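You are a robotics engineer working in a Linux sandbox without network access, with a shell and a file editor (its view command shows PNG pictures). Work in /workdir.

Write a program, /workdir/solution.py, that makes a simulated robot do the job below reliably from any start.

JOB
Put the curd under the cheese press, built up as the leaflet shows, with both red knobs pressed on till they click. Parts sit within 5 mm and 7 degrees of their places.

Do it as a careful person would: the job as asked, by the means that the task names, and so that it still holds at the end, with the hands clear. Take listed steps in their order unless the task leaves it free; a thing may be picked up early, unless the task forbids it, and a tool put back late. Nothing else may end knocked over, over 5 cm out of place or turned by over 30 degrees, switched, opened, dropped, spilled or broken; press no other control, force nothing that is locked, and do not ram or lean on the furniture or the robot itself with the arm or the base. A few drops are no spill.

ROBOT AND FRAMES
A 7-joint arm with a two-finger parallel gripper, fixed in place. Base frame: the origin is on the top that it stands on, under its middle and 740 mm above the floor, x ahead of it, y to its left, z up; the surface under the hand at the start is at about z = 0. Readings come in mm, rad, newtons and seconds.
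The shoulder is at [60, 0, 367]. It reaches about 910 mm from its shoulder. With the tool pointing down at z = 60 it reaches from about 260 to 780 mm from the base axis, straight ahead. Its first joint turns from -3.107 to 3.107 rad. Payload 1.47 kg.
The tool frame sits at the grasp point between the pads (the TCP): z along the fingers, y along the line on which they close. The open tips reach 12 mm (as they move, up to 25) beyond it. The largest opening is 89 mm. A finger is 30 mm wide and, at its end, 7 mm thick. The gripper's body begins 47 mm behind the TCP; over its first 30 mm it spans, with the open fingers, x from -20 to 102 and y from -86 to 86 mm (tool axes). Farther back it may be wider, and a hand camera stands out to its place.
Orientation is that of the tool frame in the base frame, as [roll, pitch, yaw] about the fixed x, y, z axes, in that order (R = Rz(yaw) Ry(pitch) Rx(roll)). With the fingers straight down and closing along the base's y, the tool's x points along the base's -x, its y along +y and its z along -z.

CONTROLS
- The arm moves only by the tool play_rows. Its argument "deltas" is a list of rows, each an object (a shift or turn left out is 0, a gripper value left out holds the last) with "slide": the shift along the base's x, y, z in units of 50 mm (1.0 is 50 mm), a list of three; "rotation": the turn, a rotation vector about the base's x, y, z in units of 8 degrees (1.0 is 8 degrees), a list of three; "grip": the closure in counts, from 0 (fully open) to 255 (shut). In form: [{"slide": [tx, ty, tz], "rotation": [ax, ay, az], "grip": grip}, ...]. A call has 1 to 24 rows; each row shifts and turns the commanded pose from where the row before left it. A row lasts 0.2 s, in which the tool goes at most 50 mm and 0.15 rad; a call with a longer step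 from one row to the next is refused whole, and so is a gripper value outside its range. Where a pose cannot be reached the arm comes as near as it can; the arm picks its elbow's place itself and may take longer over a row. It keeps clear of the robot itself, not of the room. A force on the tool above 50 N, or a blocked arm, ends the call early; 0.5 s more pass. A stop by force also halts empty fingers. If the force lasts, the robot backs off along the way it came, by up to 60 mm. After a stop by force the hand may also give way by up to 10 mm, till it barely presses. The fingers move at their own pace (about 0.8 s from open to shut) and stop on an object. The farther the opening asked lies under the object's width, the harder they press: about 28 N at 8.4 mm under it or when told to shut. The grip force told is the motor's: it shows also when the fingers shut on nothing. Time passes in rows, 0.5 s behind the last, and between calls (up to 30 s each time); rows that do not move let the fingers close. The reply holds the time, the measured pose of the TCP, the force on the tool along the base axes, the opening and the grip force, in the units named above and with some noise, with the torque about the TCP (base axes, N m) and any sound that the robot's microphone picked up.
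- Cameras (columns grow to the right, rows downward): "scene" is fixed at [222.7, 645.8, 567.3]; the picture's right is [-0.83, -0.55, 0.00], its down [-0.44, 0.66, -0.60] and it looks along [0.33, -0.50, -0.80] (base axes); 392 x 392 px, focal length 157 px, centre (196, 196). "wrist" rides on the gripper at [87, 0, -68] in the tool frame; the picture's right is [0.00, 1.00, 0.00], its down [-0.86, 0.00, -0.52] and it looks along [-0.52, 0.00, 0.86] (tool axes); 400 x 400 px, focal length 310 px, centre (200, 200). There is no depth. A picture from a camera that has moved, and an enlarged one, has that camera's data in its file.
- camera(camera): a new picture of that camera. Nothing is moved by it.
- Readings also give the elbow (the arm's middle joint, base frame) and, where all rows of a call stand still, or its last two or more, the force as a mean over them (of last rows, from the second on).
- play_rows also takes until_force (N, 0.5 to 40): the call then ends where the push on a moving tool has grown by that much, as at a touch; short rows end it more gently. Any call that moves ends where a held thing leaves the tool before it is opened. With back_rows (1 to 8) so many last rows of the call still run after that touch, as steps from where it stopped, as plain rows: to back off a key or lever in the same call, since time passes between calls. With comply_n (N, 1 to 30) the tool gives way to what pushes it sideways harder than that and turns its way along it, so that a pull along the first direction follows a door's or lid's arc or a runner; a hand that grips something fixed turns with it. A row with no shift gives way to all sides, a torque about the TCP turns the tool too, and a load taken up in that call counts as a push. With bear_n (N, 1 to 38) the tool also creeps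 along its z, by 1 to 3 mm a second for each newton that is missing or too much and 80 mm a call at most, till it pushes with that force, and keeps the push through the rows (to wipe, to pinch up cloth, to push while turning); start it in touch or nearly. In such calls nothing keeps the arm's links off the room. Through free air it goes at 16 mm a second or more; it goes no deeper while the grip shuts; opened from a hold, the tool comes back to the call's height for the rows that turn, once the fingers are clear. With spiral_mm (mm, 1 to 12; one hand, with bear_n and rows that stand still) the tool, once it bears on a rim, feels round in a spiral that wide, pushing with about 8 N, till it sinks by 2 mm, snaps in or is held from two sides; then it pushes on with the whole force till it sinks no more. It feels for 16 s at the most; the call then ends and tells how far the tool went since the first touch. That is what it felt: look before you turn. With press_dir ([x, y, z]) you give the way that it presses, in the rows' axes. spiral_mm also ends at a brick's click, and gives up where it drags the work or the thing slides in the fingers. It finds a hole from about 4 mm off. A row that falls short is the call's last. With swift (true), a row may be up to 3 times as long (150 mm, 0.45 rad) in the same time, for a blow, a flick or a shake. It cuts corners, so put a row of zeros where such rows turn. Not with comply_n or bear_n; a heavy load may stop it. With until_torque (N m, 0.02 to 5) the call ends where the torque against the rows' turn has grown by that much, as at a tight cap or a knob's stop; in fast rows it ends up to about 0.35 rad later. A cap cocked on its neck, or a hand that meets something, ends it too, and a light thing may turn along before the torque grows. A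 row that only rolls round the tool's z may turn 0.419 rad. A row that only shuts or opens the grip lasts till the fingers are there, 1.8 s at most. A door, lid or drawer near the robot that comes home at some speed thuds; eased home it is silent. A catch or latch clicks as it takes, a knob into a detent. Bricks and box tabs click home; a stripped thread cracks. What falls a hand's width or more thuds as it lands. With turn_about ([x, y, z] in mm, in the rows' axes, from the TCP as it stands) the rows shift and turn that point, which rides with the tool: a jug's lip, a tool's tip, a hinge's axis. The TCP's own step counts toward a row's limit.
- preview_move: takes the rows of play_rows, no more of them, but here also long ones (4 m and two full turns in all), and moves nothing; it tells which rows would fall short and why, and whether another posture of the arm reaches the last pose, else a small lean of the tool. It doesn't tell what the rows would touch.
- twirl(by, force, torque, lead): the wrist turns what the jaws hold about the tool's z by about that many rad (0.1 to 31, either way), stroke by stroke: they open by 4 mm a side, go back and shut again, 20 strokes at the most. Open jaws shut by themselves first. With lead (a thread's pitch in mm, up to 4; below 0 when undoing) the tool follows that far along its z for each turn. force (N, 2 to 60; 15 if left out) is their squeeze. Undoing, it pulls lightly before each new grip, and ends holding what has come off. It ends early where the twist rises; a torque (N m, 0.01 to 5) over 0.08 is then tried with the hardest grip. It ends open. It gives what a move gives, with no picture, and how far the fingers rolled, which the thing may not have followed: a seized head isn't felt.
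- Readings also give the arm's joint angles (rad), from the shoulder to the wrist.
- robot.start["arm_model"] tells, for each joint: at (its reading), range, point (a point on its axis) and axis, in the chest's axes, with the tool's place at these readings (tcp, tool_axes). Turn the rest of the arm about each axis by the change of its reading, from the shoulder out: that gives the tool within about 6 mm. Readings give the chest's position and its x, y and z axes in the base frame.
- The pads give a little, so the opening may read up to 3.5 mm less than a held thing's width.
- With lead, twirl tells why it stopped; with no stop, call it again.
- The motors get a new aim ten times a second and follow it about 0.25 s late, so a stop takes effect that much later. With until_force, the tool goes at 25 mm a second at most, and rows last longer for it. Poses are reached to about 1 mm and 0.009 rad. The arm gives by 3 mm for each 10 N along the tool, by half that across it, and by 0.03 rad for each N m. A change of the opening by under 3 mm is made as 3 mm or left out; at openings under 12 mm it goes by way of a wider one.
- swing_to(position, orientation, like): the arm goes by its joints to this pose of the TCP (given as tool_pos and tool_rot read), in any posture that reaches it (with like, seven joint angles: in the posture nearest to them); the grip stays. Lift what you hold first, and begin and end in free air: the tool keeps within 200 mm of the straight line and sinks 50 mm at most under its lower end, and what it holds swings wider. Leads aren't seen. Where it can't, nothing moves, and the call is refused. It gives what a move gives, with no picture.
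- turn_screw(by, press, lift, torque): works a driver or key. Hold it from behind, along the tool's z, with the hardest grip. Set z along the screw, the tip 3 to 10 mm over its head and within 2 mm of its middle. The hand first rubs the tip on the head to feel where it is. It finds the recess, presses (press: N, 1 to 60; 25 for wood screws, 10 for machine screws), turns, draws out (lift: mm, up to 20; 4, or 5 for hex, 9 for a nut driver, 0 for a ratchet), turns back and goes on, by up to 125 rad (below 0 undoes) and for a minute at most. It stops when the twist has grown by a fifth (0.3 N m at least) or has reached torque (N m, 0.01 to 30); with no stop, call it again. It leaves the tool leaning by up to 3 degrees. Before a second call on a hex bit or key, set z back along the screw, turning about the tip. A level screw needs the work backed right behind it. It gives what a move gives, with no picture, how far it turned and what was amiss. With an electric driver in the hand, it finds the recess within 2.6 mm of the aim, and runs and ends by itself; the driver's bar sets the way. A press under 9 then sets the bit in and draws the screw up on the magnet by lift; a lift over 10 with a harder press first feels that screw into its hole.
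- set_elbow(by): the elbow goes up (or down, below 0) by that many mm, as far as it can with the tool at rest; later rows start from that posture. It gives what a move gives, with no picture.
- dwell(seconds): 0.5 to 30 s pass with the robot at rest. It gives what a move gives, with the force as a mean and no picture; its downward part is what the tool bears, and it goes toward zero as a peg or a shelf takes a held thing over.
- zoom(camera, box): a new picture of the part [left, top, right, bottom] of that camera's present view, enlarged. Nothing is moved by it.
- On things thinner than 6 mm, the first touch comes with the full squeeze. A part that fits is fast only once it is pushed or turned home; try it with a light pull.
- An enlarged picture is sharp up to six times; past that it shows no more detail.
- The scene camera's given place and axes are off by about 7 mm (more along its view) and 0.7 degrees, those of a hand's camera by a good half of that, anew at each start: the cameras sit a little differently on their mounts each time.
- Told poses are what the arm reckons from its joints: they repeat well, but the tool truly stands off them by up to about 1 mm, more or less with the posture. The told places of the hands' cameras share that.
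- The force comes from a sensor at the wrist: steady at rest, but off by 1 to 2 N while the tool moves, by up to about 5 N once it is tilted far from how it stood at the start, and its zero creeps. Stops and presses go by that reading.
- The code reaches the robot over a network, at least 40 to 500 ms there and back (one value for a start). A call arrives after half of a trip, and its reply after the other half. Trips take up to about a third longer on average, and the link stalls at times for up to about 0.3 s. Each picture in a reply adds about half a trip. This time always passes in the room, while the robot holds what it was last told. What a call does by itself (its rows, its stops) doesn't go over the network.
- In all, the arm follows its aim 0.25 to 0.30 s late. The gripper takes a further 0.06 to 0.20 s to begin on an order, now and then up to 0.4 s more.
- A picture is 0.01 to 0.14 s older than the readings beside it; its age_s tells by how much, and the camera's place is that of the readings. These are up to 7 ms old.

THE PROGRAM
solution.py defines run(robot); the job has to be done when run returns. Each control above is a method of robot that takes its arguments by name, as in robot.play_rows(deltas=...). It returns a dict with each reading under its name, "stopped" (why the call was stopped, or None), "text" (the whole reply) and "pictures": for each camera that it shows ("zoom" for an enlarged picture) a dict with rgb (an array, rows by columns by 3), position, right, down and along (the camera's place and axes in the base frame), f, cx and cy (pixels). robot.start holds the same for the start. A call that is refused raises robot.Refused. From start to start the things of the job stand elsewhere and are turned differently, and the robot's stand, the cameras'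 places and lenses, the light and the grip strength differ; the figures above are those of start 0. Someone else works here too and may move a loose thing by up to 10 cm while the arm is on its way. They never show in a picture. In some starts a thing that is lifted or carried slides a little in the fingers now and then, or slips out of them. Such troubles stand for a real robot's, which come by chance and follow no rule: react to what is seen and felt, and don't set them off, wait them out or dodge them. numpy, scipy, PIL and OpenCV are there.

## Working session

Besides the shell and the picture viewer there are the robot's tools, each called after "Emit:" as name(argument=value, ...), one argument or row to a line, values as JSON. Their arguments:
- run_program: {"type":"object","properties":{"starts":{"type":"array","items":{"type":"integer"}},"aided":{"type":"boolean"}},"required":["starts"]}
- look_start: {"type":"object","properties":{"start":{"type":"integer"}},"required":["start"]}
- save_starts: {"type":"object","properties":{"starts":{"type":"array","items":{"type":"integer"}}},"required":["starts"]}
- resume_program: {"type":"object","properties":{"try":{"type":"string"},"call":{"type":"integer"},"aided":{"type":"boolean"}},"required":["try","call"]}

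Start 0 reads:
clock: 0.0
tool_pos: [296.4, 353.8, 358.1]
tool_rot: [-3.141, 0.0, -3.14]
contact_force: [0.0, 0.0, 0.0]
moment: [0.0, 0.0, 0.0]
width: 88.8
grasp_force: 0.1
joint angles: [0.878, -0.166, 0.098, 2.129, 0.017, 1.178, -2.175]
elbow: [58.0, 5.8, 664.9]
chest position: [-0.0, 0.0, 367.1]
chest axes: [[1.0, 0.0004, 0.0], [-0.0004, 1.0, 0.0], [0.0, 0.0, 1.0]]
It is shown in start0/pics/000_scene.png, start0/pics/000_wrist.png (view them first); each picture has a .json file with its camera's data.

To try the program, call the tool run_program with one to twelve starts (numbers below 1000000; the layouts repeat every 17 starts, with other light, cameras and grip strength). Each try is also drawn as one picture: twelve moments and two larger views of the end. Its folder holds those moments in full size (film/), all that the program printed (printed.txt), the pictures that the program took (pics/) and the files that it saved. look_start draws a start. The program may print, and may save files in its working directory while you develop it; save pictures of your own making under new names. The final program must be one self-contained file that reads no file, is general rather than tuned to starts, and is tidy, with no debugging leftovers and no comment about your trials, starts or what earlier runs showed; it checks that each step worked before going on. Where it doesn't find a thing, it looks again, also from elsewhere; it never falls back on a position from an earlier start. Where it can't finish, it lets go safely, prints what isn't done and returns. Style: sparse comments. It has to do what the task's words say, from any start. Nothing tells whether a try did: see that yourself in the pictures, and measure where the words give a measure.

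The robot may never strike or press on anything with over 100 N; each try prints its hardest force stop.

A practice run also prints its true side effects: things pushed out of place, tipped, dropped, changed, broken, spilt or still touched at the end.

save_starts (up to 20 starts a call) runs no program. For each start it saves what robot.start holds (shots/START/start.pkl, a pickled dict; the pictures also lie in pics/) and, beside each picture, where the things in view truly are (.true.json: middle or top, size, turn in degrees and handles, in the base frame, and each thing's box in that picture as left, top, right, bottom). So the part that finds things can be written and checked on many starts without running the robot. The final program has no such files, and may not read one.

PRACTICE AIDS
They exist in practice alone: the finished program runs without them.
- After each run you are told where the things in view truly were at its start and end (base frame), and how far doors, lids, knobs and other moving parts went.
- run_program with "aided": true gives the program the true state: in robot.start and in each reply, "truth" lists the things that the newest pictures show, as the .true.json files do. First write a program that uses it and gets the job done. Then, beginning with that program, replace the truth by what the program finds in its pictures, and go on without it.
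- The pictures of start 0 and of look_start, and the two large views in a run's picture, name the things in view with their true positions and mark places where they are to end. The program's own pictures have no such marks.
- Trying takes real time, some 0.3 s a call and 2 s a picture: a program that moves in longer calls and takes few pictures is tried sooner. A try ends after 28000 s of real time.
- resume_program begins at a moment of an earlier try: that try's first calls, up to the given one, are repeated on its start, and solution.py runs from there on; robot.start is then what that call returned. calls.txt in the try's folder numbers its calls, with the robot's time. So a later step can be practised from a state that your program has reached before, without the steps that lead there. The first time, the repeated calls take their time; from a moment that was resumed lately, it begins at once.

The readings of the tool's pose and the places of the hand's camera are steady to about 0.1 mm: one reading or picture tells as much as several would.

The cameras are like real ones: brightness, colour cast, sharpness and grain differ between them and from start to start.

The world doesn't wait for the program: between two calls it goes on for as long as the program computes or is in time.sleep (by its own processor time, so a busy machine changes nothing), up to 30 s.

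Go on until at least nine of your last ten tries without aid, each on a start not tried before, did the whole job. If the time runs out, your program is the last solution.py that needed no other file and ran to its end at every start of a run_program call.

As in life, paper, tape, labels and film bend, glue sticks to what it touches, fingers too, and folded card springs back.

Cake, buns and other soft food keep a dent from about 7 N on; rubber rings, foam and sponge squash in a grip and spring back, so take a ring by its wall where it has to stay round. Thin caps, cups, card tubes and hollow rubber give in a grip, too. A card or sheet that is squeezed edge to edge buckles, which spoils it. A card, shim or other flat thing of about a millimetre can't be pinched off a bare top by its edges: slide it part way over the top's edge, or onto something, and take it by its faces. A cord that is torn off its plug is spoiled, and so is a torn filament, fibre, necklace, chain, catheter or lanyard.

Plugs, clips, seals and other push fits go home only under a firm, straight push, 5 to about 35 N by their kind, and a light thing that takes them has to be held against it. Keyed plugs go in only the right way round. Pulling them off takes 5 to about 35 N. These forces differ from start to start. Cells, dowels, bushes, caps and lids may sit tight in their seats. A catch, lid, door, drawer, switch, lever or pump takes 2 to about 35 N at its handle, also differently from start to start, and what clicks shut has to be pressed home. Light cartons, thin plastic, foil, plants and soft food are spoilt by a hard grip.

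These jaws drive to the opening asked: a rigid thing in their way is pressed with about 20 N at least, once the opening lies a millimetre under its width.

```bash
cd /workdir; ls -laR . | head -50; cat start0/pics/*.json
```

```text
.:
total 16
drwxr-xr-x  4 agent agent 4096 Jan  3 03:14 .
drwxr-xr-x 22 root  root  4096 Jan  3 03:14 ..
drwxr-xr-x  2 agent agent 4096 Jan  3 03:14 pics
drwxr-xr-x  3 agent agent 4096 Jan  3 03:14 start0

./pics:
total 8
drwxr-xr-x 2 agent agent 4096 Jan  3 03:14 .
drwxr-xr-x 4 agent agent 4096 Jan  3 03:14 ..

./start0:
total 12
drwxr-xr-x 3 agent agent 4096 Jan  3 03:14 .
drwxr-xr-x 4 agent agent 4096 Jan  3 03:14 ..
drwxr-xr-x 2 agent agent 4096 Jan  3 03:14 pics

./start0/pics:
total 544
drwxr-xr-x 2 agent agent   4096 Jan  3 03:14 .
drwxr-xr-x 3 agent agent   4096 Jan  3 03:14 ..
-rw-r--r-- 1 agent agent    195 Jan  1  1970 000_scene.json
-rw-r--r-- 1 agent agent 296752 Jan  1  1970 000_scene.png
-rw-r--r-- 1 agent agent    190 Jan  1  1970 000_wrist.json
-rw-r--r-- 1 agent agent 240188 Jan  1  1970 000_wrist.png
{"position": [222.7, 645.8, 567.3], "right": [-0.8338, -0.5521, 0.0], "down": [-0.4401, 0.6646, -0.6039], "along": [0.3334, -0.5035, -0.797], "f": 157.4, "cx": 196.0, "cy": 196.0, "age_s": 0.101}{"position": [210.4, 353.6, 426.9], "right": [-0.0013, 1.0, -0.0], "down": [0.8556, 0.0012, 0.5176], "along": [0.5176, 0.0007, -0.8556], "f": 309.7, "cx": 200.0, "cy": 200.0, "age_s": 0.097}
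```

View /workdir/start0/pics/000_scene.png

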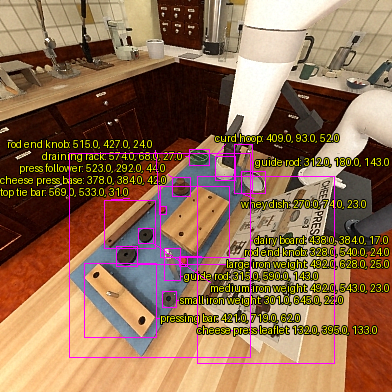

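View /workdir/start0/pics/000_wrist.png

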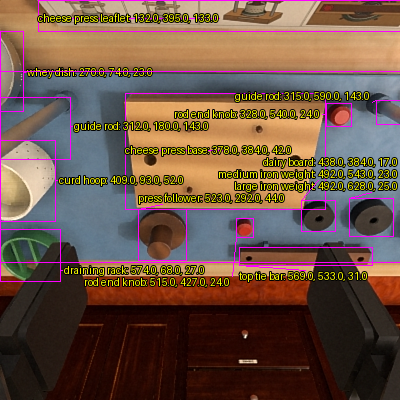

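Emit:
save_starts(
  starts=[0,1,2,3,4,5,6,7,8,9,10,11,12,13,14,15,16],
)

```text
shots/0: start.pkl, pics/000_scene.true.json, pics/000_wrist.true.json
shots/1: start.pkl, pics/000_scene.true.json, pics/000_wrist.true.json
shots/2: start.pkl, pics/000_scene.true.json, pics/000_wrist.true.json
shots/3: start.pkl, pics/000_scene.true.json, pics/000_wrist.true.json
shots/4: start.pkl, pics/000_scene.true.json, pics/000_wrist.true.json
shots/5: start.pkl, pics/000_scene.true.json, pics/000_wrist.true.json
shots/6: start.pkl, pics/000_scene.true.json, pics/000_wrist.true.json
shots/7: start.pkl, pics/000_scene.true.json, pics/000_wrist.true.json
shots/8: start.pkl, pics/000_scene.true.json, pics/000_wrist.true.json
shots/9: start.pkl, pics/000_scene.true.json, pics/000_wrist.true.json
shots/10: start.pkl, pics/000_scene.true.json, pics/000_wrist.true.json
shots/11: start.pkl, pics/000_scene.true.json, pics/000_wrist.true.json
shots/12: start.pkl, pics/000_scene.true.json, pics/000_wrist.true.json
shots/13: start.pkl, pics/000_scene.true.json, pics/000_wrist.true.json
shots/14: start.pkl, pics/000_scene.true.json, pics/000_wrist.true.json
shots/15: start.pkl, pics/000_scene.true.json, pics/000_wrist.true.json
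shots/16: start.pkl, pics/000_scene.true.json, pics/000_wrist.true.json
```

Emit:
look_start(
  start=1,
)

```text
clock: 0.0
tool_pos: [464.3, 263.5, 294.8]
tool_rot: [3.141, 0.0, -3.14]
contact_force: [0.0, 0.0, 0.0]
moment: [0.0, 0.0, 0.0]
width: 89.0
grasp_force: 0.1
joint angles: [0.291, 0.079, 0.293, 2.047, -0.026, 1.019, -2.545]
elbow: [126.0, 36.0, 655.1]
chest position: [-0.0, 0.2, 367.0]
chest axes: [[1.0, 0.0004, 0.0], [-0.0004, 1.0, 0.0], [0.0, 0.0, 1.0]]
pictures: runs/002_start1/pics/000_scene.png, runs/002_start1/pics/000_wrist.png
```

```bash
cd /workdir; ls shots/0 shots/0/pics runs/*/*; cat shots/0/pics/000_scene.true.json; echo; cat shots/0/pics/000_wrist.true.json; python3 -c "
import pickle
d=pickle.load(open('shots/0/start.pkl','rb'))
for k,v in d.items():
    if k!='pictures': print(k,v)
print({k:{kk:(vv if kk!='rgb' else vv.shape) for kk,vv in v.items()} for k,v in d['pictures'].items()})
"; nproc; free -g; python3 -c "import cv2,scipy,numpy;print(cv2.__version__,scipy.__version__,numpy.__version__)"; pip list 2>/dev/null
```

```text
runs/002_start1/pics:
000_scene.json
000_scene.png
000_wrist.json
000_wrist.png

shots/0:
pics
start.pkl

shots/0/pics:
000_scene.json
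000_scene.png
000_scene.true.json
000_wrist.json
000_wrist.png
000_wrist.true.json
{"time_s": 0.0, "things": [{"name": "cheese press base", "centre": [378.0, 384.0, 42.0], "size": [240.0, 150.0, 55.0], "yaw": 90.0, "tilt": 0, "foot_top_z": [14.0, 69.0], "box": [160, 186, 229, 257]}, {"name": "guide rod", "centre": [312.0, 180.0, 143.0], "size": [16.0, 16.0, 257.0], "yaw": 90.0, "tilt": 0, "foot_top_z": [14.0, 271.0], "box": [234, 144, 252, 193]}, {"name": "guide rod", "centre": [315.0, 590.0, 143.0], "size": [16.0, 16.0, 257.0], "yaw": 90.0, "tilt": 0, "foot_top_z": [14.0, 271.0], "box": [164, 248, 180, 280]}, {"name": "whey dish", "centre": [270.0, 74.0, 23.0], "size": [112.0, 112.0, 20.0], "yaw": 80.0, "tilt": 14, "foot_top_z": [-3.0, 48.0], "box": [241, 171, 265, 193]}, {"name": "draining rack", "centre": [574.0, 68.0, 27.0], "size": [103.0, 103.0, 26.0], "yaw": -1.0, "tilt": 0, "foot_top_z": [14.0, 40.0], "box": [189, 149, 209, 165]}, {"name": "curd hoop", "centre": [409.0, 93.0, 52.0], "size": [90.0, 90.0, 75.0], "yaw": 3.0, "tilt": 0, "foot_top_z": [14.0, 89.0], "box": [215, 156, 235, 180]}, {"name": "press follower", "centre": [523.0, 292.0, 44.0], "size": [80.0, 80.0, 59.0], "yaw": -105.0, "tilt": 0, "foot_top_z": [14.0, 73.0], "box": [172, 177, 190, 196]}, {"name": "pressing bar", "centre": [421.0, 719.0, 62.0], "size": [236.0, 48.0, 76.0], "yaw": 180.0, "tilt": 0, "foot_top_z": [24.0, 100.0], "box": [84, 263, 156, 337]}, {"name": "large iron weight", "centre": [492.0, 628.0, 25.0], "size": [58.0, 58.0, 22.0], "yaw": 90.0, "tilt": 0, "foot_top_z": [14.0, 36.0], "box": [116, 246, 137, 266]}, {"name": "medium iron weight", "centre": [492.0, 543.0, 23.0], "size": [48.0, 48.0, 18.0], "yaw": 90.0, "tilt": 0, "foot_top_z": [14.0, 32.0], "box": [138, 228, 153, 243]}, {"name":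 "small iron weight", "centre": [301.0, 645.0, 22.0], "size": [38.0, 38.0, 16.0], "yaw": 142.0, "tilt": 0, "foot_top_z": [14.0, 30.0], "box": [162, 291, 176, 307]}, {"name": "top tie bar", "centre": [569.0, 533.0, 31.0], "size": [220.0, 28.0, 14.0], "yaw": 90.0, "tilt": 0, "foot_top_z": [24.0, 38.0], "box": [104, 200, 155, 248]}, {"name": "rod end knob", "centre": [328.0, 540.0, 24.0], "size": [26.0, 26.0, 20.0], "yaw": 178.0, "tilt": 0, "foot_top_z": [14.0, 34.0], "box": [179, 256, 187, 266]}, {"name": "rod end knob", "centre": [515.0, 427.0, 24.0], "size": [26.0, 26.0, 20.0], "yaw": 159.0, "tilt": 0, "foot_top_z": [14.0, 34.0], "box": [159, 206, 166, 214]}, {"name": "cheese press leaflet", "centre": [132.0, 395.0, 133.0], "size": [420.0, 193.0, 265.0], "yaw": 89.0, "tilt": 0, "foot_top_z": [0.0, 265.0], "box": [197, 176, 334, 363]}, {"name": "dairy board", "centre": [438.0, 384.0, 17.0], "size": [780.0, 320.0, 34.0], "yaw": 90.0, "tilt": 0, "foot_top_z": [0.0, 34.0], "box": [69, 153, 250, 357]}]}
{"time_s": 0.0, "things": [{"name": "cheese press base", "centre": [378.0, 384.0, 42.0], "size": [240.0, 150.0, 55.0], "yaw": 90.0, "tilt": 0, "foot_top_z": [14.0, 69.0], "box": [125, 93, 325, 209]}, {"name": "guide rod", "centre": [312.0, 180.0, 143.0], "size": [16.0, 16.0, 257.0], "yaw": 90.0, "tilt": 0, "foot_top_z": [14.0, 271.0], "box": [0, 97, 70, 159]}, {"name": "guide rod", "centre": [315.0, 590.0, 143.0], "size": [16.0, 16.0, 257.0], "yaw": 90.0, "tilt": 0, "foot_top_z": [14.0, 271.0], "box": [376, 100, 400, 124]}, {"name": "whey dish", "centre": [270.0, 74.0, 23.0], "size": [112.0, 112.0, 20.0], "yaw": 80.0, "tilt": 14, "foot_top_z": [-3.0, 48.0], "box": [0, 31, 23, 111]}, {"name": "draining rack", "centre": [574.0, 68.0, 27.0], "size": [103.0, 103.0, 26.0], "yaw": -1.0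, "tilt": 0, "foot_top_z": [14.0, 40.0], "box": [0, 229, 60, 281]}, {"name": "curd hoop", "centre": [409.0, 93.0, 52.0], "size": [90.0, 90.0, 75.0], "yaw": 3.0, "tilt": 0, "foot_top_z": [14.0, 89.0], "box": [0, 140, 55, 221]}, {"name": "press follower", "centre": [523.0, 292.0, 44.0], "size": [80.0, 80.0, 59.0], "yaw": -105.0, "tilt": 0, "foot_top_z": [14.0, 73.0], "box": [138, 209, 186, 260]}, {"name": "pressing bar", "centre": [421.0, 719.0, 62.0], "size": [236.0, 48.0, 76.0], "yaw": 180.0, "tilt": 0, "foot_top_z": [24.0, 100.0]}, {"name": "large iron weight", "centre": [492.0, 628.0, 25.0], "size": [58.0, 58.0, 22.0], "yaw": 90.0, "tilt": 0, "foot_top_z": [14.0, 36.0], "box": [349, 198, 393, 236]}, {"name": "medium iron weight", "centre": [492.0, 543.0, 23.0], "size": [48.0, 48.0, 18.0], "yaw": 90.0, "tilt": 0, "foot_top_z": [14.0, 32.0], "box": [301, 200, 335, 231]}, {"name": "small iron weight", "centre": [301.0, 645.0, 22.0], "size": [38.0, 38.0, 16.0], "yaw": 142.0, "tilt": 0, "foot_top_z": [14.0, 30.0]}, {"name": "top tie bar", "centre": [569.0, 533.0, 31.0], "size": [220.0, 28.0, 14.0], "yaw": 90.0, "tilt": 0, "foot_top_z": [24.0, 38.0], "box": [239, 247, 372, 265]}, {"name": "rod end knob", "centre": [328.0, 540.0, 24.0], "size": [26.0, 26.0, 20.0], "yaw": 178.0, "tilt": 0, "foot_top_z": [14.0, 34.0], "box": [326, 103, 351, 126]}, {"name": "rod end knob", "centre": [515.0, 427.0, 24.0], "size": [26.0, 26.0, 20.0], "yaw": 159.0, "tilt": 0, "foot_top_z": [14.0, 34.0], "box": [236, 218, 253, 237]}, {"name": "cheese press leaflet", "centre": [132.0, 395.0, 133.0], "size": [420.0, 193.0, 265.0], "yaw": 89.0, "tilt": 0, "foot_top_z": [0.0, 265.0], "box": [38, 0, 400, 31]}, {"name": "dairy board", "centre": [438.0, 384.0, 17.0], "size": [780.0, 320.0, 34.0], "yaw": 90.0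, "tilt": 0, "foot_top_z": [0.0, 34.0], "box": [0, 71, 400, 262]}]}stopped None
text clock: 0.0
tool_pos: [296.4, 353.8, 358.1]
tool_rot: [-3.141, 0.0, -3.14]
contact_force: [0.0, 0.0, 0.0]
moment: [0.0, 0.0, 0.0]
width: 88.8
grasp_force: 0.1
joint angles: [0.878, -0.166, 0.098, 2.129, 0.017, 1.178, -2.175]
elbow: [58.0, 5.8, 664.9]
chest position: [-0.0, 0.0, 367.1]
chest axes: [[1.0, 0.0004, 0.0], [-0.0004, 1.0, 0.0], [0.0, 0.0, 1.0]]
clock 0.0
tool_pos [296.4, 353.8, 358.1]
tool_rot [-3.141, 0.0, -3.14]
contact_force [0.0, 0.0, 0.0]
moment [0.0, 0.0, 0.0]
width 88.8
grasp_force 0.1
joint angles [0.878, -0.166, 0.098, 2.129, 0.017, 1.178, -2.175]
elbow [58.0, 5.8, 664.9]
chest position [-0.0, 0.0, 367.1]
chest axes [[1.0, 0.0004, 0.0], [-0.0004, 1.0, 0.0], [0.0, 0.0, 1.0]]
arm_model {'at': [0.87755, -0.16633, 0.09721, 2.12983, 0.01745, 1.1774, -2.17538], 'range': [[-3.05433, 3.05433], [-2.02458, 2.05949], [-3.05433, 3.05433], [-0.05236, 3.15905], [-3.05433, 3.05433], [-1.65806, 3.10669], [-3.05433, 3.05433]], 'point': [[60.0, 0.0, 0.0], [60.0, 0.0, 0.0], [29.0, -37.3, 289.0], [58.0, 5.6, 297.6], [253.4, 291.2, 238.0], [253.4, 291.2, 238.0], [296.6, 353.7, 141.0]], 'axis': [[0.0, 0.0, 1.0], [-0.7692, 0.639, 0.0], [-0.1058, -0.1274, 0.9862], [-0.8268, 0.5623, -0.0161], [0.5246, 0.7602, -0.3832], [-0.8231, 0.5679, 0.0001], [0.0, 0.0002, -1.0]], 'slides': [False, False, False, False, False, False, False], 'tcp': [296.6, 353.8, -8.8], 'tool_axes': [[-1.0, -0.0006, 0.0], [-0.0006, 1.0, 0.0002], [0.0, 0.0002, -1.0]]}
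{'scene': {'position': array([222.7, 645.8, 567.3]), 'right': array([-0.8338, -0.5521,  0.    ]), 'down': array([-0.4401,  0.6646, -0.6039]), 'along': array([ 0.3334, -0.5035, -0.797 ]), 'f': 157.4, 'cx': 196.0, 'cy': 196.0, 'age_s': 0.101, 'rgb': (392, 392, 3)}, 'wrist': {'position': array([210.4, 353.6, 426.9]), 'right': array([-0.0013,  1.    , -0.    ]), 'down': array([0.8556, 0.0012, 0.5176]), 'along': array([ 5.176e-01,  7.000e-04, -8.556e-01]), 'f': 309.7, 'cx': 200.0, 'cy': 200.0, 'age_s': 0.097, 'rgb': (400, 400, 3)}}
2
               total        used        free      shared  buff/cache   available
Mem:               3           0           3           0           0           3
Swap:              0           0           0
4.12.0 1.16.1 2.3.5
```

View /workdir/runs/002_start1/pics/000_scene.png

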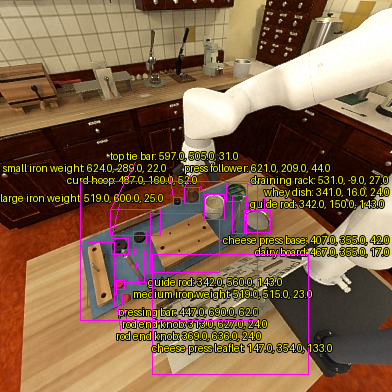

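View /workdir/runs/002_start1/pics/000_wrist.png

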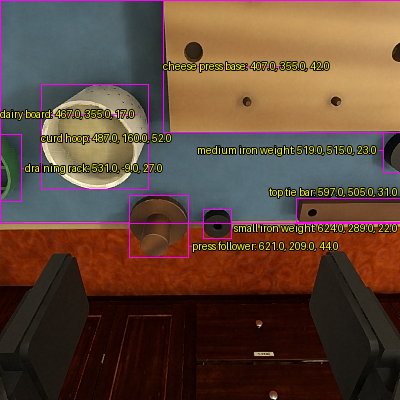

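```bash
cd /workdir; cat > lay.py <<'E'
import json,pickle,numpy as np,cv2
for s in range(17):
    d=pickle.load(open(f'shots/{s}/start.pkl','rb'))
    print('==',s,d['tool_pos'],d['pictures']['scene']['position'],d['pictures']['scene']['f'],d['pictures']['wrist']['f'])
    for t in json.load(open(f'shots/{s}/pics/000_scene.true.json'))['things']:
        print('  ',t['name'],t['centre'],t['size'],t['yaw'],t['tilt'],{k:v for k,v in t.items() if k not in('name','centre','size','yaw','tilt','box','foot_top_z')})
ims=[cv2.resize(cv2.imread(f'shots/{s}/pics/000_scene.png'),(480,480)) for s in range(16)]
cv2.imwrite('m_scene.png',np.vstack([np.hstack(ims[i*4:i*4+4]) for i in range(4)]))
ims=[cv2.resize(cv2.imread(f'shots/{s}/pics/000_wrist.png'),(480,480)) for s in range(16)]
cv2.imwrite('m_wrist.png',np.vstack([np.hstack(ims[i*4:i*4+4]) for i in range(4)]))
E
python3 lay.py
```

```text
== 0 [296.4, 353.8, 358.1] [222.7 645.8 567.3] 157.4 309.7
   cheese press base [378.0, 384.0, 42.0] [240.0, 150.0, 55.0] 90.0 0 {}
   guide rod [312.0, 180.0, 143.0] [16.0, 16.0, 257.0] 90.0 0 {}
   guide rod [315.0, 590.0, 143.0] [16.0, 16.0, 257.0] 90.0 0 {}
   whey dish [270.0, 74.0, 23.0] [112.0, 112.0, 20.0] 80.0 14 {}
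   draining rack [574.0, 68.0, 27.0] [103.0, 103.0, 26.0] -1.0 0 {}
   curd hoop [409.0, 93.0, 52.0] [90.0, 90.0, 75.0] 3.0 0 {}
   press follower [523.0, 292.0, 44.0] [80.0, 80.0, 59.0] -105.0 0 {}
   pressing bar [421.0, 719.0, 62.0] [236.0, 48.0, 76.0] 180.0 0 {}
   large iron weight [492.0, 628.0, 25.0] [58.0, 58.0, 22.0] 90.0 0 {}
   medium iron weight [492.0, 543.0, 23.0] [48.0, 48.0, 18.0] 90.0 0 {}
   small iron weight [301.0, 645.0, 22.0] [38.0, 38.0, 16.0] 142.0 0 {}
   top tie bar [569.0, 533.0, 31.0] [220.0, 28.0, 14.0] 90.0 0 {}
   rod end knob [328.0, 540.0, 24.0] [26.0, 26.0, 20.0] 178.0 0 {}
   rod end knob [515.0, 427.0, 24.0] [26.0, 26.0, 20.0] 159.0 0 {}
   cheese press leaflet [132.0, 395.0, 133.0] [420.0, 193.0, 265.0] 89.0 0 {}
   dairy board [438.0, 384.0, 17.0] [780.0, 320.0, 34.0] 90.0 0 {}
== 1 [464.3, 263.5, 294.8] [ 54.8 497.5 734.5] 185.4 309.7
   cheese press base [407.0, 355.0, 42.0] [240.0, 150.0, 55.0] 90.0 0 {}
   guide rod [342.0, 150.0, 143.0] [16.0, 16.0, 257.0] 90.0 0 {}
   guide rod [342.0, 560.0, 143.0] [16.0, 16.0, 257.0] 90.0 0 {}
   whey dish [341.0, 16.0, 24.0] [112.0, 112.0, 20.0] -151.0 0 {}
   draining rack [531.0, -9.0, 27.0] [103.0, 103.0, 26.0] 84.0 0 {}
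   curd hoop [487.0, 160.0, 52.0] [90.0, 90.0, 75.0] 90.0 0 {}
   press follower [621.0, 209.0, 44.0] [80.0, 80.0, 59.0] 3.0 0 {}
   pressing bar [447.0, 690.0, 62.0] [236.0, 48.0, 76.0] -180.0 0 {}
   large iron weight [519.0, 600.0, 25.0] [58.0, 58.0, 22.0] 90.0 0 {}
   medium iron weight [519.0, 515.0, 23.0] [48.0, 48.0, 18.0] 90.0 0 {}
   small iron weight [624.0, 289.0, 22.0] [38.0, 38.0, 16.0] 64.0 0 {}
   top tie bar [597.0, 505.0, 31.0] [220.0, 28.0, 14.0] 90.0 0 {}
   rod end knob [313.0, 627.0, 24.0] [26.0, 26.0, 20.0] 67.0 0 {}
   rod end knob [369.0, 636.0, 24.0] [26.0, 26.0, 20.0] -165.0 0 {}
   dairy board [467.0, 355.0, 17.0] [780.0, 320.0, 34.0] 90.0 0 {}
   cheese press leaflet [147.0, 354.0, 133.0] [420.0, 193.0, 265.0] 88.0 0 {}
== 2 [460.7, 37.5, 334.7] [ 223.1 -495.7  727.5] 183.2 309.7
   cheese press base [506.0, -105.0, 42.0] [240.0, 150.0, 55.0] 134.0 0 {}
   guide rod [603.0, -297.0, 143.0] [16.0, 16.0, 257.0] 134.0 0 {}
   guide rod [317.0, -3.0, 143.0] [16.0, 16.0, 257.0] 134.0 0 {}
   whey dish [716.0, -396.0, 24.0] [112.0, 112.0, 20.0] -13.0 0 {}
   draining rack [832.0, -273.0, 27.0] [103.0, 103.0, 26.0] 121.0 0 {}
   curd hoop [729.0, -136.0, 52.0] [90.0, 90.0, 75.0] 138.0 0 {}
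   press follower [656.0, -12.0, 44.0] [80.0, 80.0, 59.0] 4.0 0 {}
   pressing bar [301.0, 163.0, 62.0] [236.0, 48.0, 76.0] -136.0 0 {}
   large iron weight [433.0, 122.0, 25.0] [58.0, 58.0, 22.0] -179.0 0 {}
   medium iron weight [355.0, 75.0, 23.0] [48.0, 48.0, 18.0] 64.0 0 {}
   small iron weight [591.0, -241.0, 22.0] [38.0, 38.0, 16.0] 27.0 0 {}
   top tie bar [537.0, 135.0, 31.0] [220.0, 28.0, 14.0] 134.0 0 {}
   rod end knob [577.0, 158.0, 16.0] [26.0, 26.0, 20.0] 146.0 38 {}
   dairy board [549.0, -63.0, 17.0] [780.0, 320.0, 34.0] 134.0 0 {}
   cheese press leaflet [328.0, -301.0, 133.0] [420.0, 193.0, 265.0] 123.0 0 {}
== 3 [278.1, 337.6, 270.1] [397.8 646.3 566.8] 172.8 309.7
   cheese press base [335.0, 300.0, 42.0] [240.0, 150.0, 55.0] 90.0 0 {}
   guide rod [270.0, 95.0, 143.0] [16.0, 16.0, 257.0] 90.0 0 {}
   guide rod [270.0, 505.0, 143.0] [16.0, 16.0, 257.0] 90.0 0 {}
   whey dish [279.0, -13.0, 24.0] [112.0, 112.0, 20.0] 121.0 0 {}
   draining rack [496.0, -57.0, 27.0] [103.0, 103.0, 26.0] -10.0 0 {}
   curd hoop [415.0, 105.0, 52.0] [90.0, 90.0, 75.0] 90.0 0 {}
   press follower [530.0, 65.0, 44.0] [80.0, 80.0, 59.0] 88.0 0 {}
   pressing bar [375.0, 635.0, 62.0] [236.0, 48.0, 76.0] -180.0 0 {}
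   large iron weight [366.0, 559.0, 25.0] [58.0, 58.0, 22.0] -106.0 0 {}
   medium iron weight [455.0, 202.0, 23.0] [48.0, 48.0, 18.0] -70.0 0 {}
   small iron weight [383.0, 470.0, 22.0] [38.0, 38.0, 16.0] 57.0 0 {}
   top tie bar [525.0, 450.0, 31.0] [220.0, 28.0, 14.0] 90.0 0 {}
   rod end knob [219.0, 570.0, 13.0] [26.0, 26.0, 20.0] 91.0 90 {}
   rod end knob [450.0, 375.0, 24.0] [26.0, 26.0, 20.0] -64.0 0 {}
   cheese press leaflet [122.0, 378.0, 133.0] [420.0, 193.0, 265.0] 95.0 0 {}
   dairy board [395.0, 300.0, 17.0] [780.0, 320.0, 34.0] 90.0 0 {}
== 4 [293.5, 398.5, 350.0] [398.3 646.5 733.3] 153.5 309.7
   cheese press base [382.0, 345.0, 42.0] [240.0, 150.0, 55.0] 90.0 0 {}
   guide rod [316.0, 140.0, 143.0] [16.0, 16.0, 257.0] 90.0 0 {}
   guide rod [318.0, 550.0, 143.0] [16.0, 16.0, 257.0] 90.0 0 {}
   whey dish [330.0, 20.0, 24.0] [112.0, 112.0, 20.0] -51.0 0 {}
   draining rack [562.0, 8.0, 27.0] [103.0, 103.0, 26.0] 126.0 0 {}
   curd hoop [534.0, 162.0, 52.0] [90.0, 90.0, 75.0] -54.0 0 {}
   press follower [537.0, 284.0, 44.0] [80.0, 80.0, 59.0] 90.0 0 {}
   pressing bar [424.0, 680.0, 62.0] [236.0, 48.0, 76.0] 180.0 0 {}
   large iron weight [496.0, 589.0, 25.0] [58.0, 58.0, 22.0] 90.0 0 {}
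   medium iron weight [495.0, 504.0, 23.0] [48.0, 48.0, 18.0] 90.0 0 {}
   small iron weight [618.0, 279.0, 15.0] [38.0, 38.0, 16.0] -63.0 25 {}
   top tie bar [573.0, 494.0, 31.0] [220.0, 28.0, 14.0] 90.0 0 {}
   rod end knob [511.0, 383.0, 24.0] [26.0, 26.0, 20.0] -68.0 0 {}
   rod end knob [271.0, 636.0, 10.0] [26.0, 26.0, 20.0] 79.0 0 {}
   cheese press leaflet [150.0, 363.0, 133.0] [420.0, 193.0, 265.0] 86.0 0 {}
   dairy board [442.0, 344.0, 17.0] [780.0, 320.0, 34.0] 90.0 0 {}
== 5 [324.0, 417.6, 369.4] [398.9 498.7 572.5] 131.4 309.7
   cheese press base [402.0, 379.0, 42.0] [240.0, 150.0, 55.0] 90.0 0 {}
   guide rod [336.0, 174.0, 143.0] [16.0, 16.0, 257.0] 90.0 0 {}
   guide rod [338.0, 584.0, 143.0] [16.0, 16.0, 257.0] 90.0 0 {}
   whey dish [420.0, 59.0, 24.0] [112.0, 112.0, 20.0] 170.0 0 {}
   draining rack [603.0, 42.0, 27.0] [103.0, 103.0, 26.0] 107.0 0 {}
   curd hoop [481.0, 183.0, 52.0] [90.0, 90.0, 75.0] 90.0 0 {}
   press follower [600.0, 285.0, 44.0] [80.0, 80.0, 59.0] -106.0 0 {}
   pressing bar [444.0, 713.0, 62.0] [236.0, 48.0, 76.0] 180.0 0 {}
   large iron weight [515.0, 623.0, 25.0] [58.0, 58.0, 22.0] 90.0 0 {}
   medium iron weight [515.0, 538.0, 23.0] [48.0, 48.0, 18.0] 90.0 0 {}
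   small iron weight [537.0, 475.0, 22.0] [38.0, 38.0, 16.0] -84.0 0 {}
   top tie bar [593.0, 528.0, 31.0] [220.0, 28.0, 14.0] 90.0 0 {}
   rod end knob [399.0, 529.0, 24.0] [26.0, 26.0, 20.0] 77.0 0 {}
   rod end knob [525.0, 398.0, 24.0] [26.0, 26.0, 20.0] 159.0 0 {}
   cheese press leaflet [131.0, 431.0, 133.0] [420.0, 193.0, 265.0] 104.0 0 {}
   dairy board [462.0, 378.0, 17.0] [780.0, 320.0, 34.0] 90.0 0 {}
== 6 [180.6, 386.1, 370.7] [ 401.9 -494.4  728.1] 154.7 309.7
   cheese press base [447.0, 342.0, 42.0] [240.0, 150.0, 55.0] 91.0 0 {}
   guide rod [387.0, 135.0, 143.0] [16.0, 16.0, 257.0] 91.0 0 {}
   guide rod [378.0, 545.0, 143.0] [16.0, 16.0, 257.0] 91.0 0 {}
   whey dish [345.0, 12.0, 22.0] [112.0, 112.0, 20.0] -78.0 13 {}
   draining rack [656.0, 153.0, 27.0] [103.0, 103.0, 26.0] 168.0 0 {}
   curd hoop [497.0, 160.0, 52.0] [90.0, 90.0, 75.0] -5.0 0 {}
   press follower [642.0, 4.0, 44.0] [80.0, 80.0, 59.0] 161.0 0 {}
   pressing bar [480.0, 677.0, 62.0] [236.0, 48.0, 76.0] -179.0 0 {}
   large iron weight [554.0, 589.0, 25.0] [58.0, 58.0, 22.0] 91.0 0 {}
   medium iron weight [517.0, 522.0, 23.0] [48.0, 48.0, 18.0] -179.0 0 {}
   small iron weight [579.0, 370.0, 22.0] [38.0, 38.0, 16.0] 43.0 0 {}
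   top tie bar [634.0, 496.0, 31.0] [220.0, 28.0, 14.0] 91.0 0 {}
   rod end knob [457.0, 559.0, 24.0] [26.0, 26.0, 20.0] -109.0 0 {}
   rod end knob [316.0, 585.0, 13.0] [26.0, 26.0, 20.0] 102.0 134 {}
   cheese press leaflet [206.0, 466.0, 133.0] [420.0, 193.0, 265.0] 89.0 0 {}
== 7 [110.1, -388.4, 352.3] [ 398.4 -496.7  726.5] 152.4 309.7
   cheese press base [365.0, -338.0, 42.0] [240.0, 150.0, 55.0] 2.0 0 {}
   guide rod [158.0, -281.0, 143.0] [16.0, 16.0, 257.0] 2.0 0 {}
   guide rod [568.0, -265.0, 143.0] [16.0, 16.0, 257.0] 2.0 0 {}
   whey dish [30.0, -232.0, 20.0] [112.0, 112.0, 20.0] 109.0 11 {}
   draining rack [32.0, -412.0, 27.0] [103.0, 103.0, 26.0] -39.0 0 {}
   curd hoop [174.0, -425.0, 52.0] [90.0, 90.0, 75.0] 2.0 0 {}
   press follower [274.0, -522.0, 44.0] [80.0, 80.0, 59.0] -92.0 0 {}
   pressing bar [702.0, -365.0, 62.0] [236.0, 48.0, 76.0] 92.0 0 {}
   large iron weight [776.0, -414.0, 20.0] [58.0, 58.0, 22.0] -176.0 19 {}
   medium iron weight [530.0, -444.0, 23.0] [48.0, 48.0, 18.0] 2.0 0 {}
   small iron weight [445.0, -447.0, 22.0] [38.0, 38.0, 16.0] 2.0 0 {}
   top tie bar [523.0, -522.0, 31.0] [220.0, 28.0, 14.0] 2.0 0 {}
   rod end knob [554.0, -315.0, 24.0] [26.0, 26.0, 20.0] 77.0 0 {}
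   rod end knob [593.0, -382.0, 24.0] [26.0, 26.0, 20.0] -155.0 0 {}
   dairy board [368.0, -398.0, 17.0] [780.0, 320.0, 34.0] 2.0 0 {}
== 8 [418.0, 180.5, 368.5] [400.  645.8 726.8] 174.3 309.7
   cheese press base [448.0, 365.0, 42.0] [240.0, 150.0, 55.0] 90.0 0 {}
   guide rod [382.0, 160.0, 143.0] [16.0, 16.0, 257.0] 90.0 0 {}
   guide rod [385.0, 570.0, 143.0] [16.0, 16.0, 257.0] 90.0 0 {}
   whey dish [466.0, 12.0, 24.0] [112.0, 112.0, 20.0] 61.0 0 {}
   draining rack [629.0, -10.0, 27.0] [103.0, 103.0, 26.0] -36.0 0 {}
   curd hoop [527.0, 169.0, 52.0] [90.0, 90.0, 75.0] 90.0 0 {}
   press follower [645.0, 122.0, 44.0] [80.0, 80.0, 59.0] 176.0 0 {}
   pressing bar [491.0, 699.0, 62.0] [236.0, 48.0, 76.0] 180.0 0 {}
   large iron weight [549.0, 533.0, 25.0] [58.0, 58.0, 22.0] -90.0 0 {}
   medium iron weight [463.0, 576.0, 23.0] [48.0, 48.0, 18.0] 79.0 0 {}
   small iron weight [561.0, 293.0, 22.0] [38.0, 38.0, 16.0] -17.0 0 {}
   top tie bar [639.0, 513.0, 31.0] [220.0, 28.0, 14.0] 90.0 0 {}
   rod end knob [283.0, 608.0, 13.0] [26.0, 26.0, 20.0] 117.0 90 {}
   rod end knob [394.0, 642.0, 24.0] [26.0, 26.0, 20.0] -41.0 0 {}
   dairy board [508.0, 364.0, 17.0] [780.0, 320.0, 34.0] 90.0 0 {}
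   cheese press leaflet [182.0, 385.0, 133.0] [420.0, 193.0, 265.0] 82.0 0 {}
== 9 [457.9, 67.1, 327.8] [221.4 645.7 733.7] 176.3 309.7
   cheese press base [349.0, 292.0, 42.0] [240.0, 150.0, 55.0] 89.0 0 {}
   guide rod [281.0, 88.0, 143.0] [16.0, 16.0, 257.0] 89.0 0 {}
   guide rod [287.0, 498.0, 143.0] [16.0, 16.0, 257.0] 89.0 0 {}
   whey dish [270.0, -84.0, 24.0] [112.0, 112.0, 20.0] -79.0 0 {}
   draining rack [470.0, -68.0, 27.0] [103.0, 103.0, 26.0] 68.0 0 {}
   curd hoop [483.0, 80.0, 52.0] [90.0, 90.0, 75.0] 2.0 0 {}
   press follower [540.0, 200.0, 44.0] [80.0, 80.0, 59.0] 1.0 0 {}
   pressing bar [393.0, 626.0, 62.0] [236.0, 48.0, 76.0] 179.0 0 {}
   large iron weight [464.0, 535.0, 25.0] [58.0, 58.0, 22.0] 89.0 0 {}
   medium iron weight [463.0, 450.0, 23.0] [48.0, 48.0, 18.0] 89.0 0 {}
   small iron weight [493.0, 337.0, 22.0] [38.0, 38.0, 16.0] 87.0 0 {}
   top tie bar [541.0, 439.0, 31.0] [220.0, 28.0, 14.0] 89.0 0 {}
   rod end knob [344.0, 469.0, 24.0] [26.0, 26.0, 20.0] -89.0 0 {}
   rod end knob [392.0, 680.0, 24.0] [26.0, 26.0, 20.0] 55.0 0 {}
   dairy board [409.0, 291.0, 17.0] [780.0, 320.0, 34.0] 89.0 0 {}
== 10 [128.0, -483.1, 352.8] [ 398.1 -647.5  726.3] 176.7 309.7
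   cheese press base [350.0, -369.0, 42.0] [240.0, 150.0, 55.0] 88.0 0 {}
   guide rod [278.0, -572.0, 143.0] [16.0, 16.0, 257.0] 88.0 0 {}
   guide rod [292.0, -162.0, 143.0] [16.0, 16.0, 257.0] 88.0 0 {}
   whey dish [327.0, -745.0, 24.0] [112.0, 112.0, 20.0] 44.0 0 {}
   draining rack [552.0, -600.0, 27.0] [103.0, 103.0, 26.0] -1.0 0 {}
   curd hoop [382.0, -579.0, 52.0] [90.0, 90.0, 75.0] 80.0 0 {}
   press follower [534.0, -403.0, 44.0] [80.0, 80.0, 59.0] -42.0 0 {}
   pressing bar [401.0, -35.0, 62.0] [236.0, 48.0, 76.0] 178.0 0 {}
   large iron weight [470.0, -128.0, 25.0] [58.0, 58.0, 22.0] 88.0 0 {}
   medium iron weight [479.0, -265.0, 23.0] [48.0, 48.0, 18.0] -157.0 0 {}
   small iron weight [557.0, -63.0, 22.0] [38.0, 38.0, 16.0] 8.0 0 {}
   top tie bar [545.0, -225.0, 31.0] [220.0, 28.0, 14.0] 88.0 0 {}
   rod end knob [471.0, 41.0, 13.0] [26.0, 26.0, 20.0] 179.0 90 {}
   rod end knob [410.0, -107.0, 24.0] [26.0, 26.0, 20.0] -153.0 0 {}
   cheese press leaflet [64.0, -369.0, 133.0] [420.0, 193.0, 265.0] 92.0 0 {}
== 11 [239.4, 279.0, 272.2] [399.8 496.1 719.1] 173.1 309.7
   cheese press base [522.0, 101.0, 42.0] [240.0, 150.0, 55.0] 135.0 0 {}
   guide rod [620.0, -91.0, 143.0] [16.0, 16.0, 257.0] 135.0 0 {}
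   guide rod [332.0, 201.0, 143.0] [16.0, 16.0, 257.0] 135.0 0 {}
   whey dish [692.0, -232.0, 22.0] [112.0, 112.0, 20.0] -26.0 13 {}
   draining rack [796.0, -97.0, 27.0] [103.0, 103.0, 26.0] -14.0 0 {}
   curd hoop [670.0, -15.0, 52.0] [90.0, 90.0, 75.0] -130.0 0 {}
   press follower [758.0, 66.0, 44.0] [80.0, 80.0, 59.0] -44.0 0 {}
   pressing bar [316.0, 367.0, 62.0] [236.0, 48.0, 76.0] -135.0 0 {}
   large iron weight [430.0, 354.0, 25.0] [58.0, 58.0, 22.0] 135.0 0 {}
   medium iron weight [493.0, 316.0, 23.0] [48.0, 48.0, 18.0] 134.0 0 {}
   small iron weight [375.0, 305.0, 22.0] [38.0, 38.0, 16.0] -163.0 0 {}
   top tie bar [552.0, 341.0, 31.0] [220.0, 28.0, 14.0] 135.0 0 {}
   rod end knob [292.0, 476.0, 10.0] [26.0, 26.0, 20.0] 59.0 180 {}
   rod end knob [451.0, 256.0, 24.0] [26.0, 26.0, 20.0] -79.0 0 {}
   dairy board [565.0, 143.0, 17.0] [780.0, 320.0, 34.0] 135.0 0 {}
   cheese press leaflet [410.0, -84.0, 133.0] [420.0, 193.0, 265.0] 138.0 0 {}
== 12 [266.3, 343.0, 316.1] [398.6 498.4 572.6] 131.4 309.7
   cheese press base [300.0, 372.0, 42.0] [240.0, 150.0, 55.0] 91.0 0 {}
   guide rod [240.0, 165.0, 143.0] [16.0, 16.0, 257.0] 91.0 0 {}
   guide rod [230.0, 575.0, 143.0] [16.0, 16.0, 257.0] 91.0 0 {}
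   whey dish [296.0, -8.0, 24.0] [112.0, 112.0, 20.0] -146.0 0 {}
   draining rack [490.0, 44.0, 27.0] [103.0, 103.0, 26.0] -168.0 0 {}
   curd hoop [506.0, 209.0, 52.0] [90.0, 90.0, 75.0] 19.0 0 {}
   press follower [497.0, 346.0, 44.0] [80.0, 80.0, 59.0] -129.0 0 {}
   pressing bar [332.0, 708.0, 62.0] [236.0, 48.0, 76.0] -179.0 0 {}
   large iron weight [398.0, 633.0, 25.0] [58.0, 58.0, 22.0] 66.0 0 {}
   medium iron weight [408.0, 535.0, 23.0] [48.0, 48.0, 18.0] 91.0 0 {}
   small iron weight [271.0, 594.0, 22.0] [38.0, 38.0, 16.0] 0.0 0 {}
   top tie bar [486.0, 527.0, 31.0] [220.0, 28.0, 14.0] 91.0 0 {}
   rod end knob [487.0, 690.0, 24.0] [26.0, 26.0, 20.0] 60.0 0 {}
   rod end knob [283.0, 778.0, 10.0] [26.0, 26.0, 20.0] 159.0 0 {}
   dairy board [360.0, 373.0, 17.0] [780.0, 320.0, 34.0] 91.0 0 {}
   cheese press leaflet [33.0, 438.0, 133.0] [420.0, 193.0, 265.0] 97.0 0 {}
== 13 [244.8, 368.4, 322.4] [397.8 647.9 733. ] 186.2 309.7
   cheese press base [335.0, 400.0, 42.0] [240.0, 150.0, 55.0] 90.0 0 {}
   guide rod [270.0, 195.0, 143.0] [16.0, 16.0, 257.0] 90.0 0 {}
   guide rod [270.0, 605.0, 143.0] [16.0, 16.0, 257.0] 90.0 0 {}
   whey dish [312.0, 37.0, 24.0] [112.0, 112.0, 20.0] -129.0 0 {}
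   draining rack [494.0, 1.0, 25.0] [103.0, 103.0, 26.0] 124.0 15 {}
   curd hoop [415.0, 205.0, 52.0] [90.0, 90.0, 75.0] 90.0 0 {}
   press follower [535.0, 198.0, 44.0] [80.0, 80.0, 59.0] 89.0 0 {}
   pressing bar [375.0, 735.0, 62.0] [236.0, 48.0, 76.0] -180.0 0 {}
   large iron weight [349.0, 606.0, 25.0] [58.0, 58.0, 22.0] 101.0 0 {}
   medium iron weight [447.0, 560.0, 23.0] [48.0, 48.0, 18.0] 90.0 0 {}
   small iron weight [574.0, 341.0, 8.0] [38.0, 38.0, 16.0] -109.0 0 {}
   top tie bar [525.0, 550.0, 31.0] [220.0, 28.0, 14.0] 90.0 0 {}
   rod end knob [460.0, 469.0, 24.0] [26.0, 26.0, 20.0] -64.0 0 {}
   rod end knob [194.0, 643.0, 10.0] [26.0, 26.0, 20.0] -7.0 180 {}
   cheese press leaflet [83.0, 445.0, 133.0] [420.0, 193.0, 265.0] 91.0 0 {}
   dairy board [395.0, 400.0, 17.0] [780.0, 320.0, 34.0] 90.0 0 {}
== 14 [272.4, 292.8, 296.4] [401.2 646.9 718.6] 150.3 309.7
   cheese press base [389.0, 350.0, 42.0] [240.0, 150.0, 55.0] 89.0 0 {}
   guide rod [322.0, 145.0, 143.0] [16.0, 16.0, 257.0] 89.0 0 {}
   guide rod [326.0, 555.0, 143.0] [16.0, 16.0, 257.0] 89.0 0 {}
   whey dish [279.0, 24.0, 23.0] [112.0, 112.0, 20.0] -86.0 14 {}
   draining rack [542.0, -24.0, 27.0] [103.0, 103.0, 26.0] 158.0 0 {}
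   curd hoop [468.0, 154.0, 52.0] [90.0, 90.0, 75.0] 89.0 0 {}
   press follower [621.0, 154.0, 41.0] [80.0, 80.0, 59.0] -57.0 20 {}
   pressing bar [433.0, 684.0, 62.0] [236.0, 48.0, 76.0] 179.0 0 {}
   large iron weight [514.0, 567.0, 25.0] [58.0, 58.0, 22.0] 35.0 0 {}
   medium iron weight [513.0, 279.0, 23.0] [48.0, 48.0, 18.0] -90.0 0 {}
   small iron weight [509.0, 374.0, 22.0] [38.0, 38.0, 16.0] -158.0 0 {}
   top tie bar [581.0, 498.0, 31.0] [220.0, 28.0, 14.0] 89.0 0 {}
   rod end knob [409.0, 754.0, 16.0] [26.0, 26.0, 20.0] -142.0 38 {}
   rod end knob [442.0, 499.0, 24.0] [26.0, 26.0, 20.0] -81.0 0 {}
   cheese press leaflet [135.0, 369.0, 133.0] [420.0, 193.0, 265.0] 83.0 0 {}
   dairy board [449.0, 349.0, 17.0] [780.0, 320.0, 34.0] 89.0 0 {}
== 15 [437.6, -209.8, 335.8] [ 220.5 -497.5  725.9] 154.9 309.7
   cheese press base [350.0, -335.0, 42.0] [240.0, 150.0, 55.0] 0.0 0 {}
   guide rod [145.0, -270.0, 143.0] [16.0, 16.0, 257.0] 0.0 0 {}
   guide rod [555.0, -270.0, 143.0] [16.0, 16.0, 257.0] 0.0 0 {}
   whey dish [11.0, -276.0, 24.0] [112.0, 112.0, 20.0] 135.0 0 {}
   draining rack [-3.0, -530.0, 27.0] [103.0, 103.0, 26.0] 149.0 0 {}
   curd hoop [305.0, -473.0, 52.0] [90.0, 90.0, 75.0] 3.0 0 {}
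   press follower [149.0, -545.0, 44.0] [80.0, 80.0, 59.0] -175.0 0 {}
   pressing bar [685.0, -375.0, 62.0] [236.0, 48.0, 76.0] 90.0 0 {}
   large iron weight [564.0, -454.0, 25.0] [58.0, 58.0, 22.0] -48.0 0 {}
   medium iron weight [510.0, -317.0, 23.0] [48.0, 48.0, 18.0] 178.0 0 {}
   small iron weight [601.0, -228.0, 18.0] [38.0, 38.0, 16.0] -167.0 42 {}
   top tie bar [500.0, -525.0, 31.0] [220.0, 28.0, 14.0] 0.0 0 {}
   rod end knob [784.0, -358.0, 10.0] [26.0, 26.0, 20.0] 151.0 180 {}
   rod end knob [762.0, -304.0, 13.0] [26.0, 26.0, 20.0] -79.0 90 {}
   cheese press leaflet [449.0, -84.0, 133.0] [420.0, 193.0, 265.0] -3.0 0 {}
   dairy board [350.0, -395.0, 17.0] [780.0, 320.0, 34.0] 0.0 0 {}
== 16 [288.7, -219.3, 293.2] [ 222.8 -643.7  576.2] 156.3 309.7
   cheese press base [440.0, 14.0, 42.0] [240.0, 150.0, 55.0] 47.0 0 {}
   guide rod [252.0, -90.0, 143.0] [16.0, 16.0, 257.0] 47.0 0 {}
   guide rod [534.0, 208.0, 143.0] [16.0, 16.0, 257.0] 47.0 0 {}
   whey dish [186.0, -144.0, 24.0] [112.0, 112.0, 20.0] 55.0 0 {}
   draining rack [265.0, -284.0, 27.0] [103.0, 103.0, 26.0] -144.0 0 {}
   curd hoop [354.0, -163.0, 52.0] [90.0, 90.0, 75.0] -42.0 0 {}
   press follower [475.0, -207.0, 44.0] [80.0, 80.0, 59.0] -24.0 0 {}
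   pressing bar [700.0, 230.0, 62.0] [236.0, 48.0, 76.0] 137.0 0 {}
   large iron weight [698.0, 126.0, 25.0] [58.0, 58.0, 22.0] 162.0 0 {}
   medium iron weight [540.0, -134.0, 23.0] [48.0, 48.0, 18.0] 176.0 0 {}
   top tie bar [681.0, -7.0, 31.0] [220.0, 28.0, 14.0] 47.0 0 {}
   rod end knob [303.0, -76.0, 24.0] [26.0, 26.0, 20.0] -20.0 0 {}
   dairy board [484.0, -27.0, 17.0] [780.0, 320.0, 34.0] 47.0 0 {}
```

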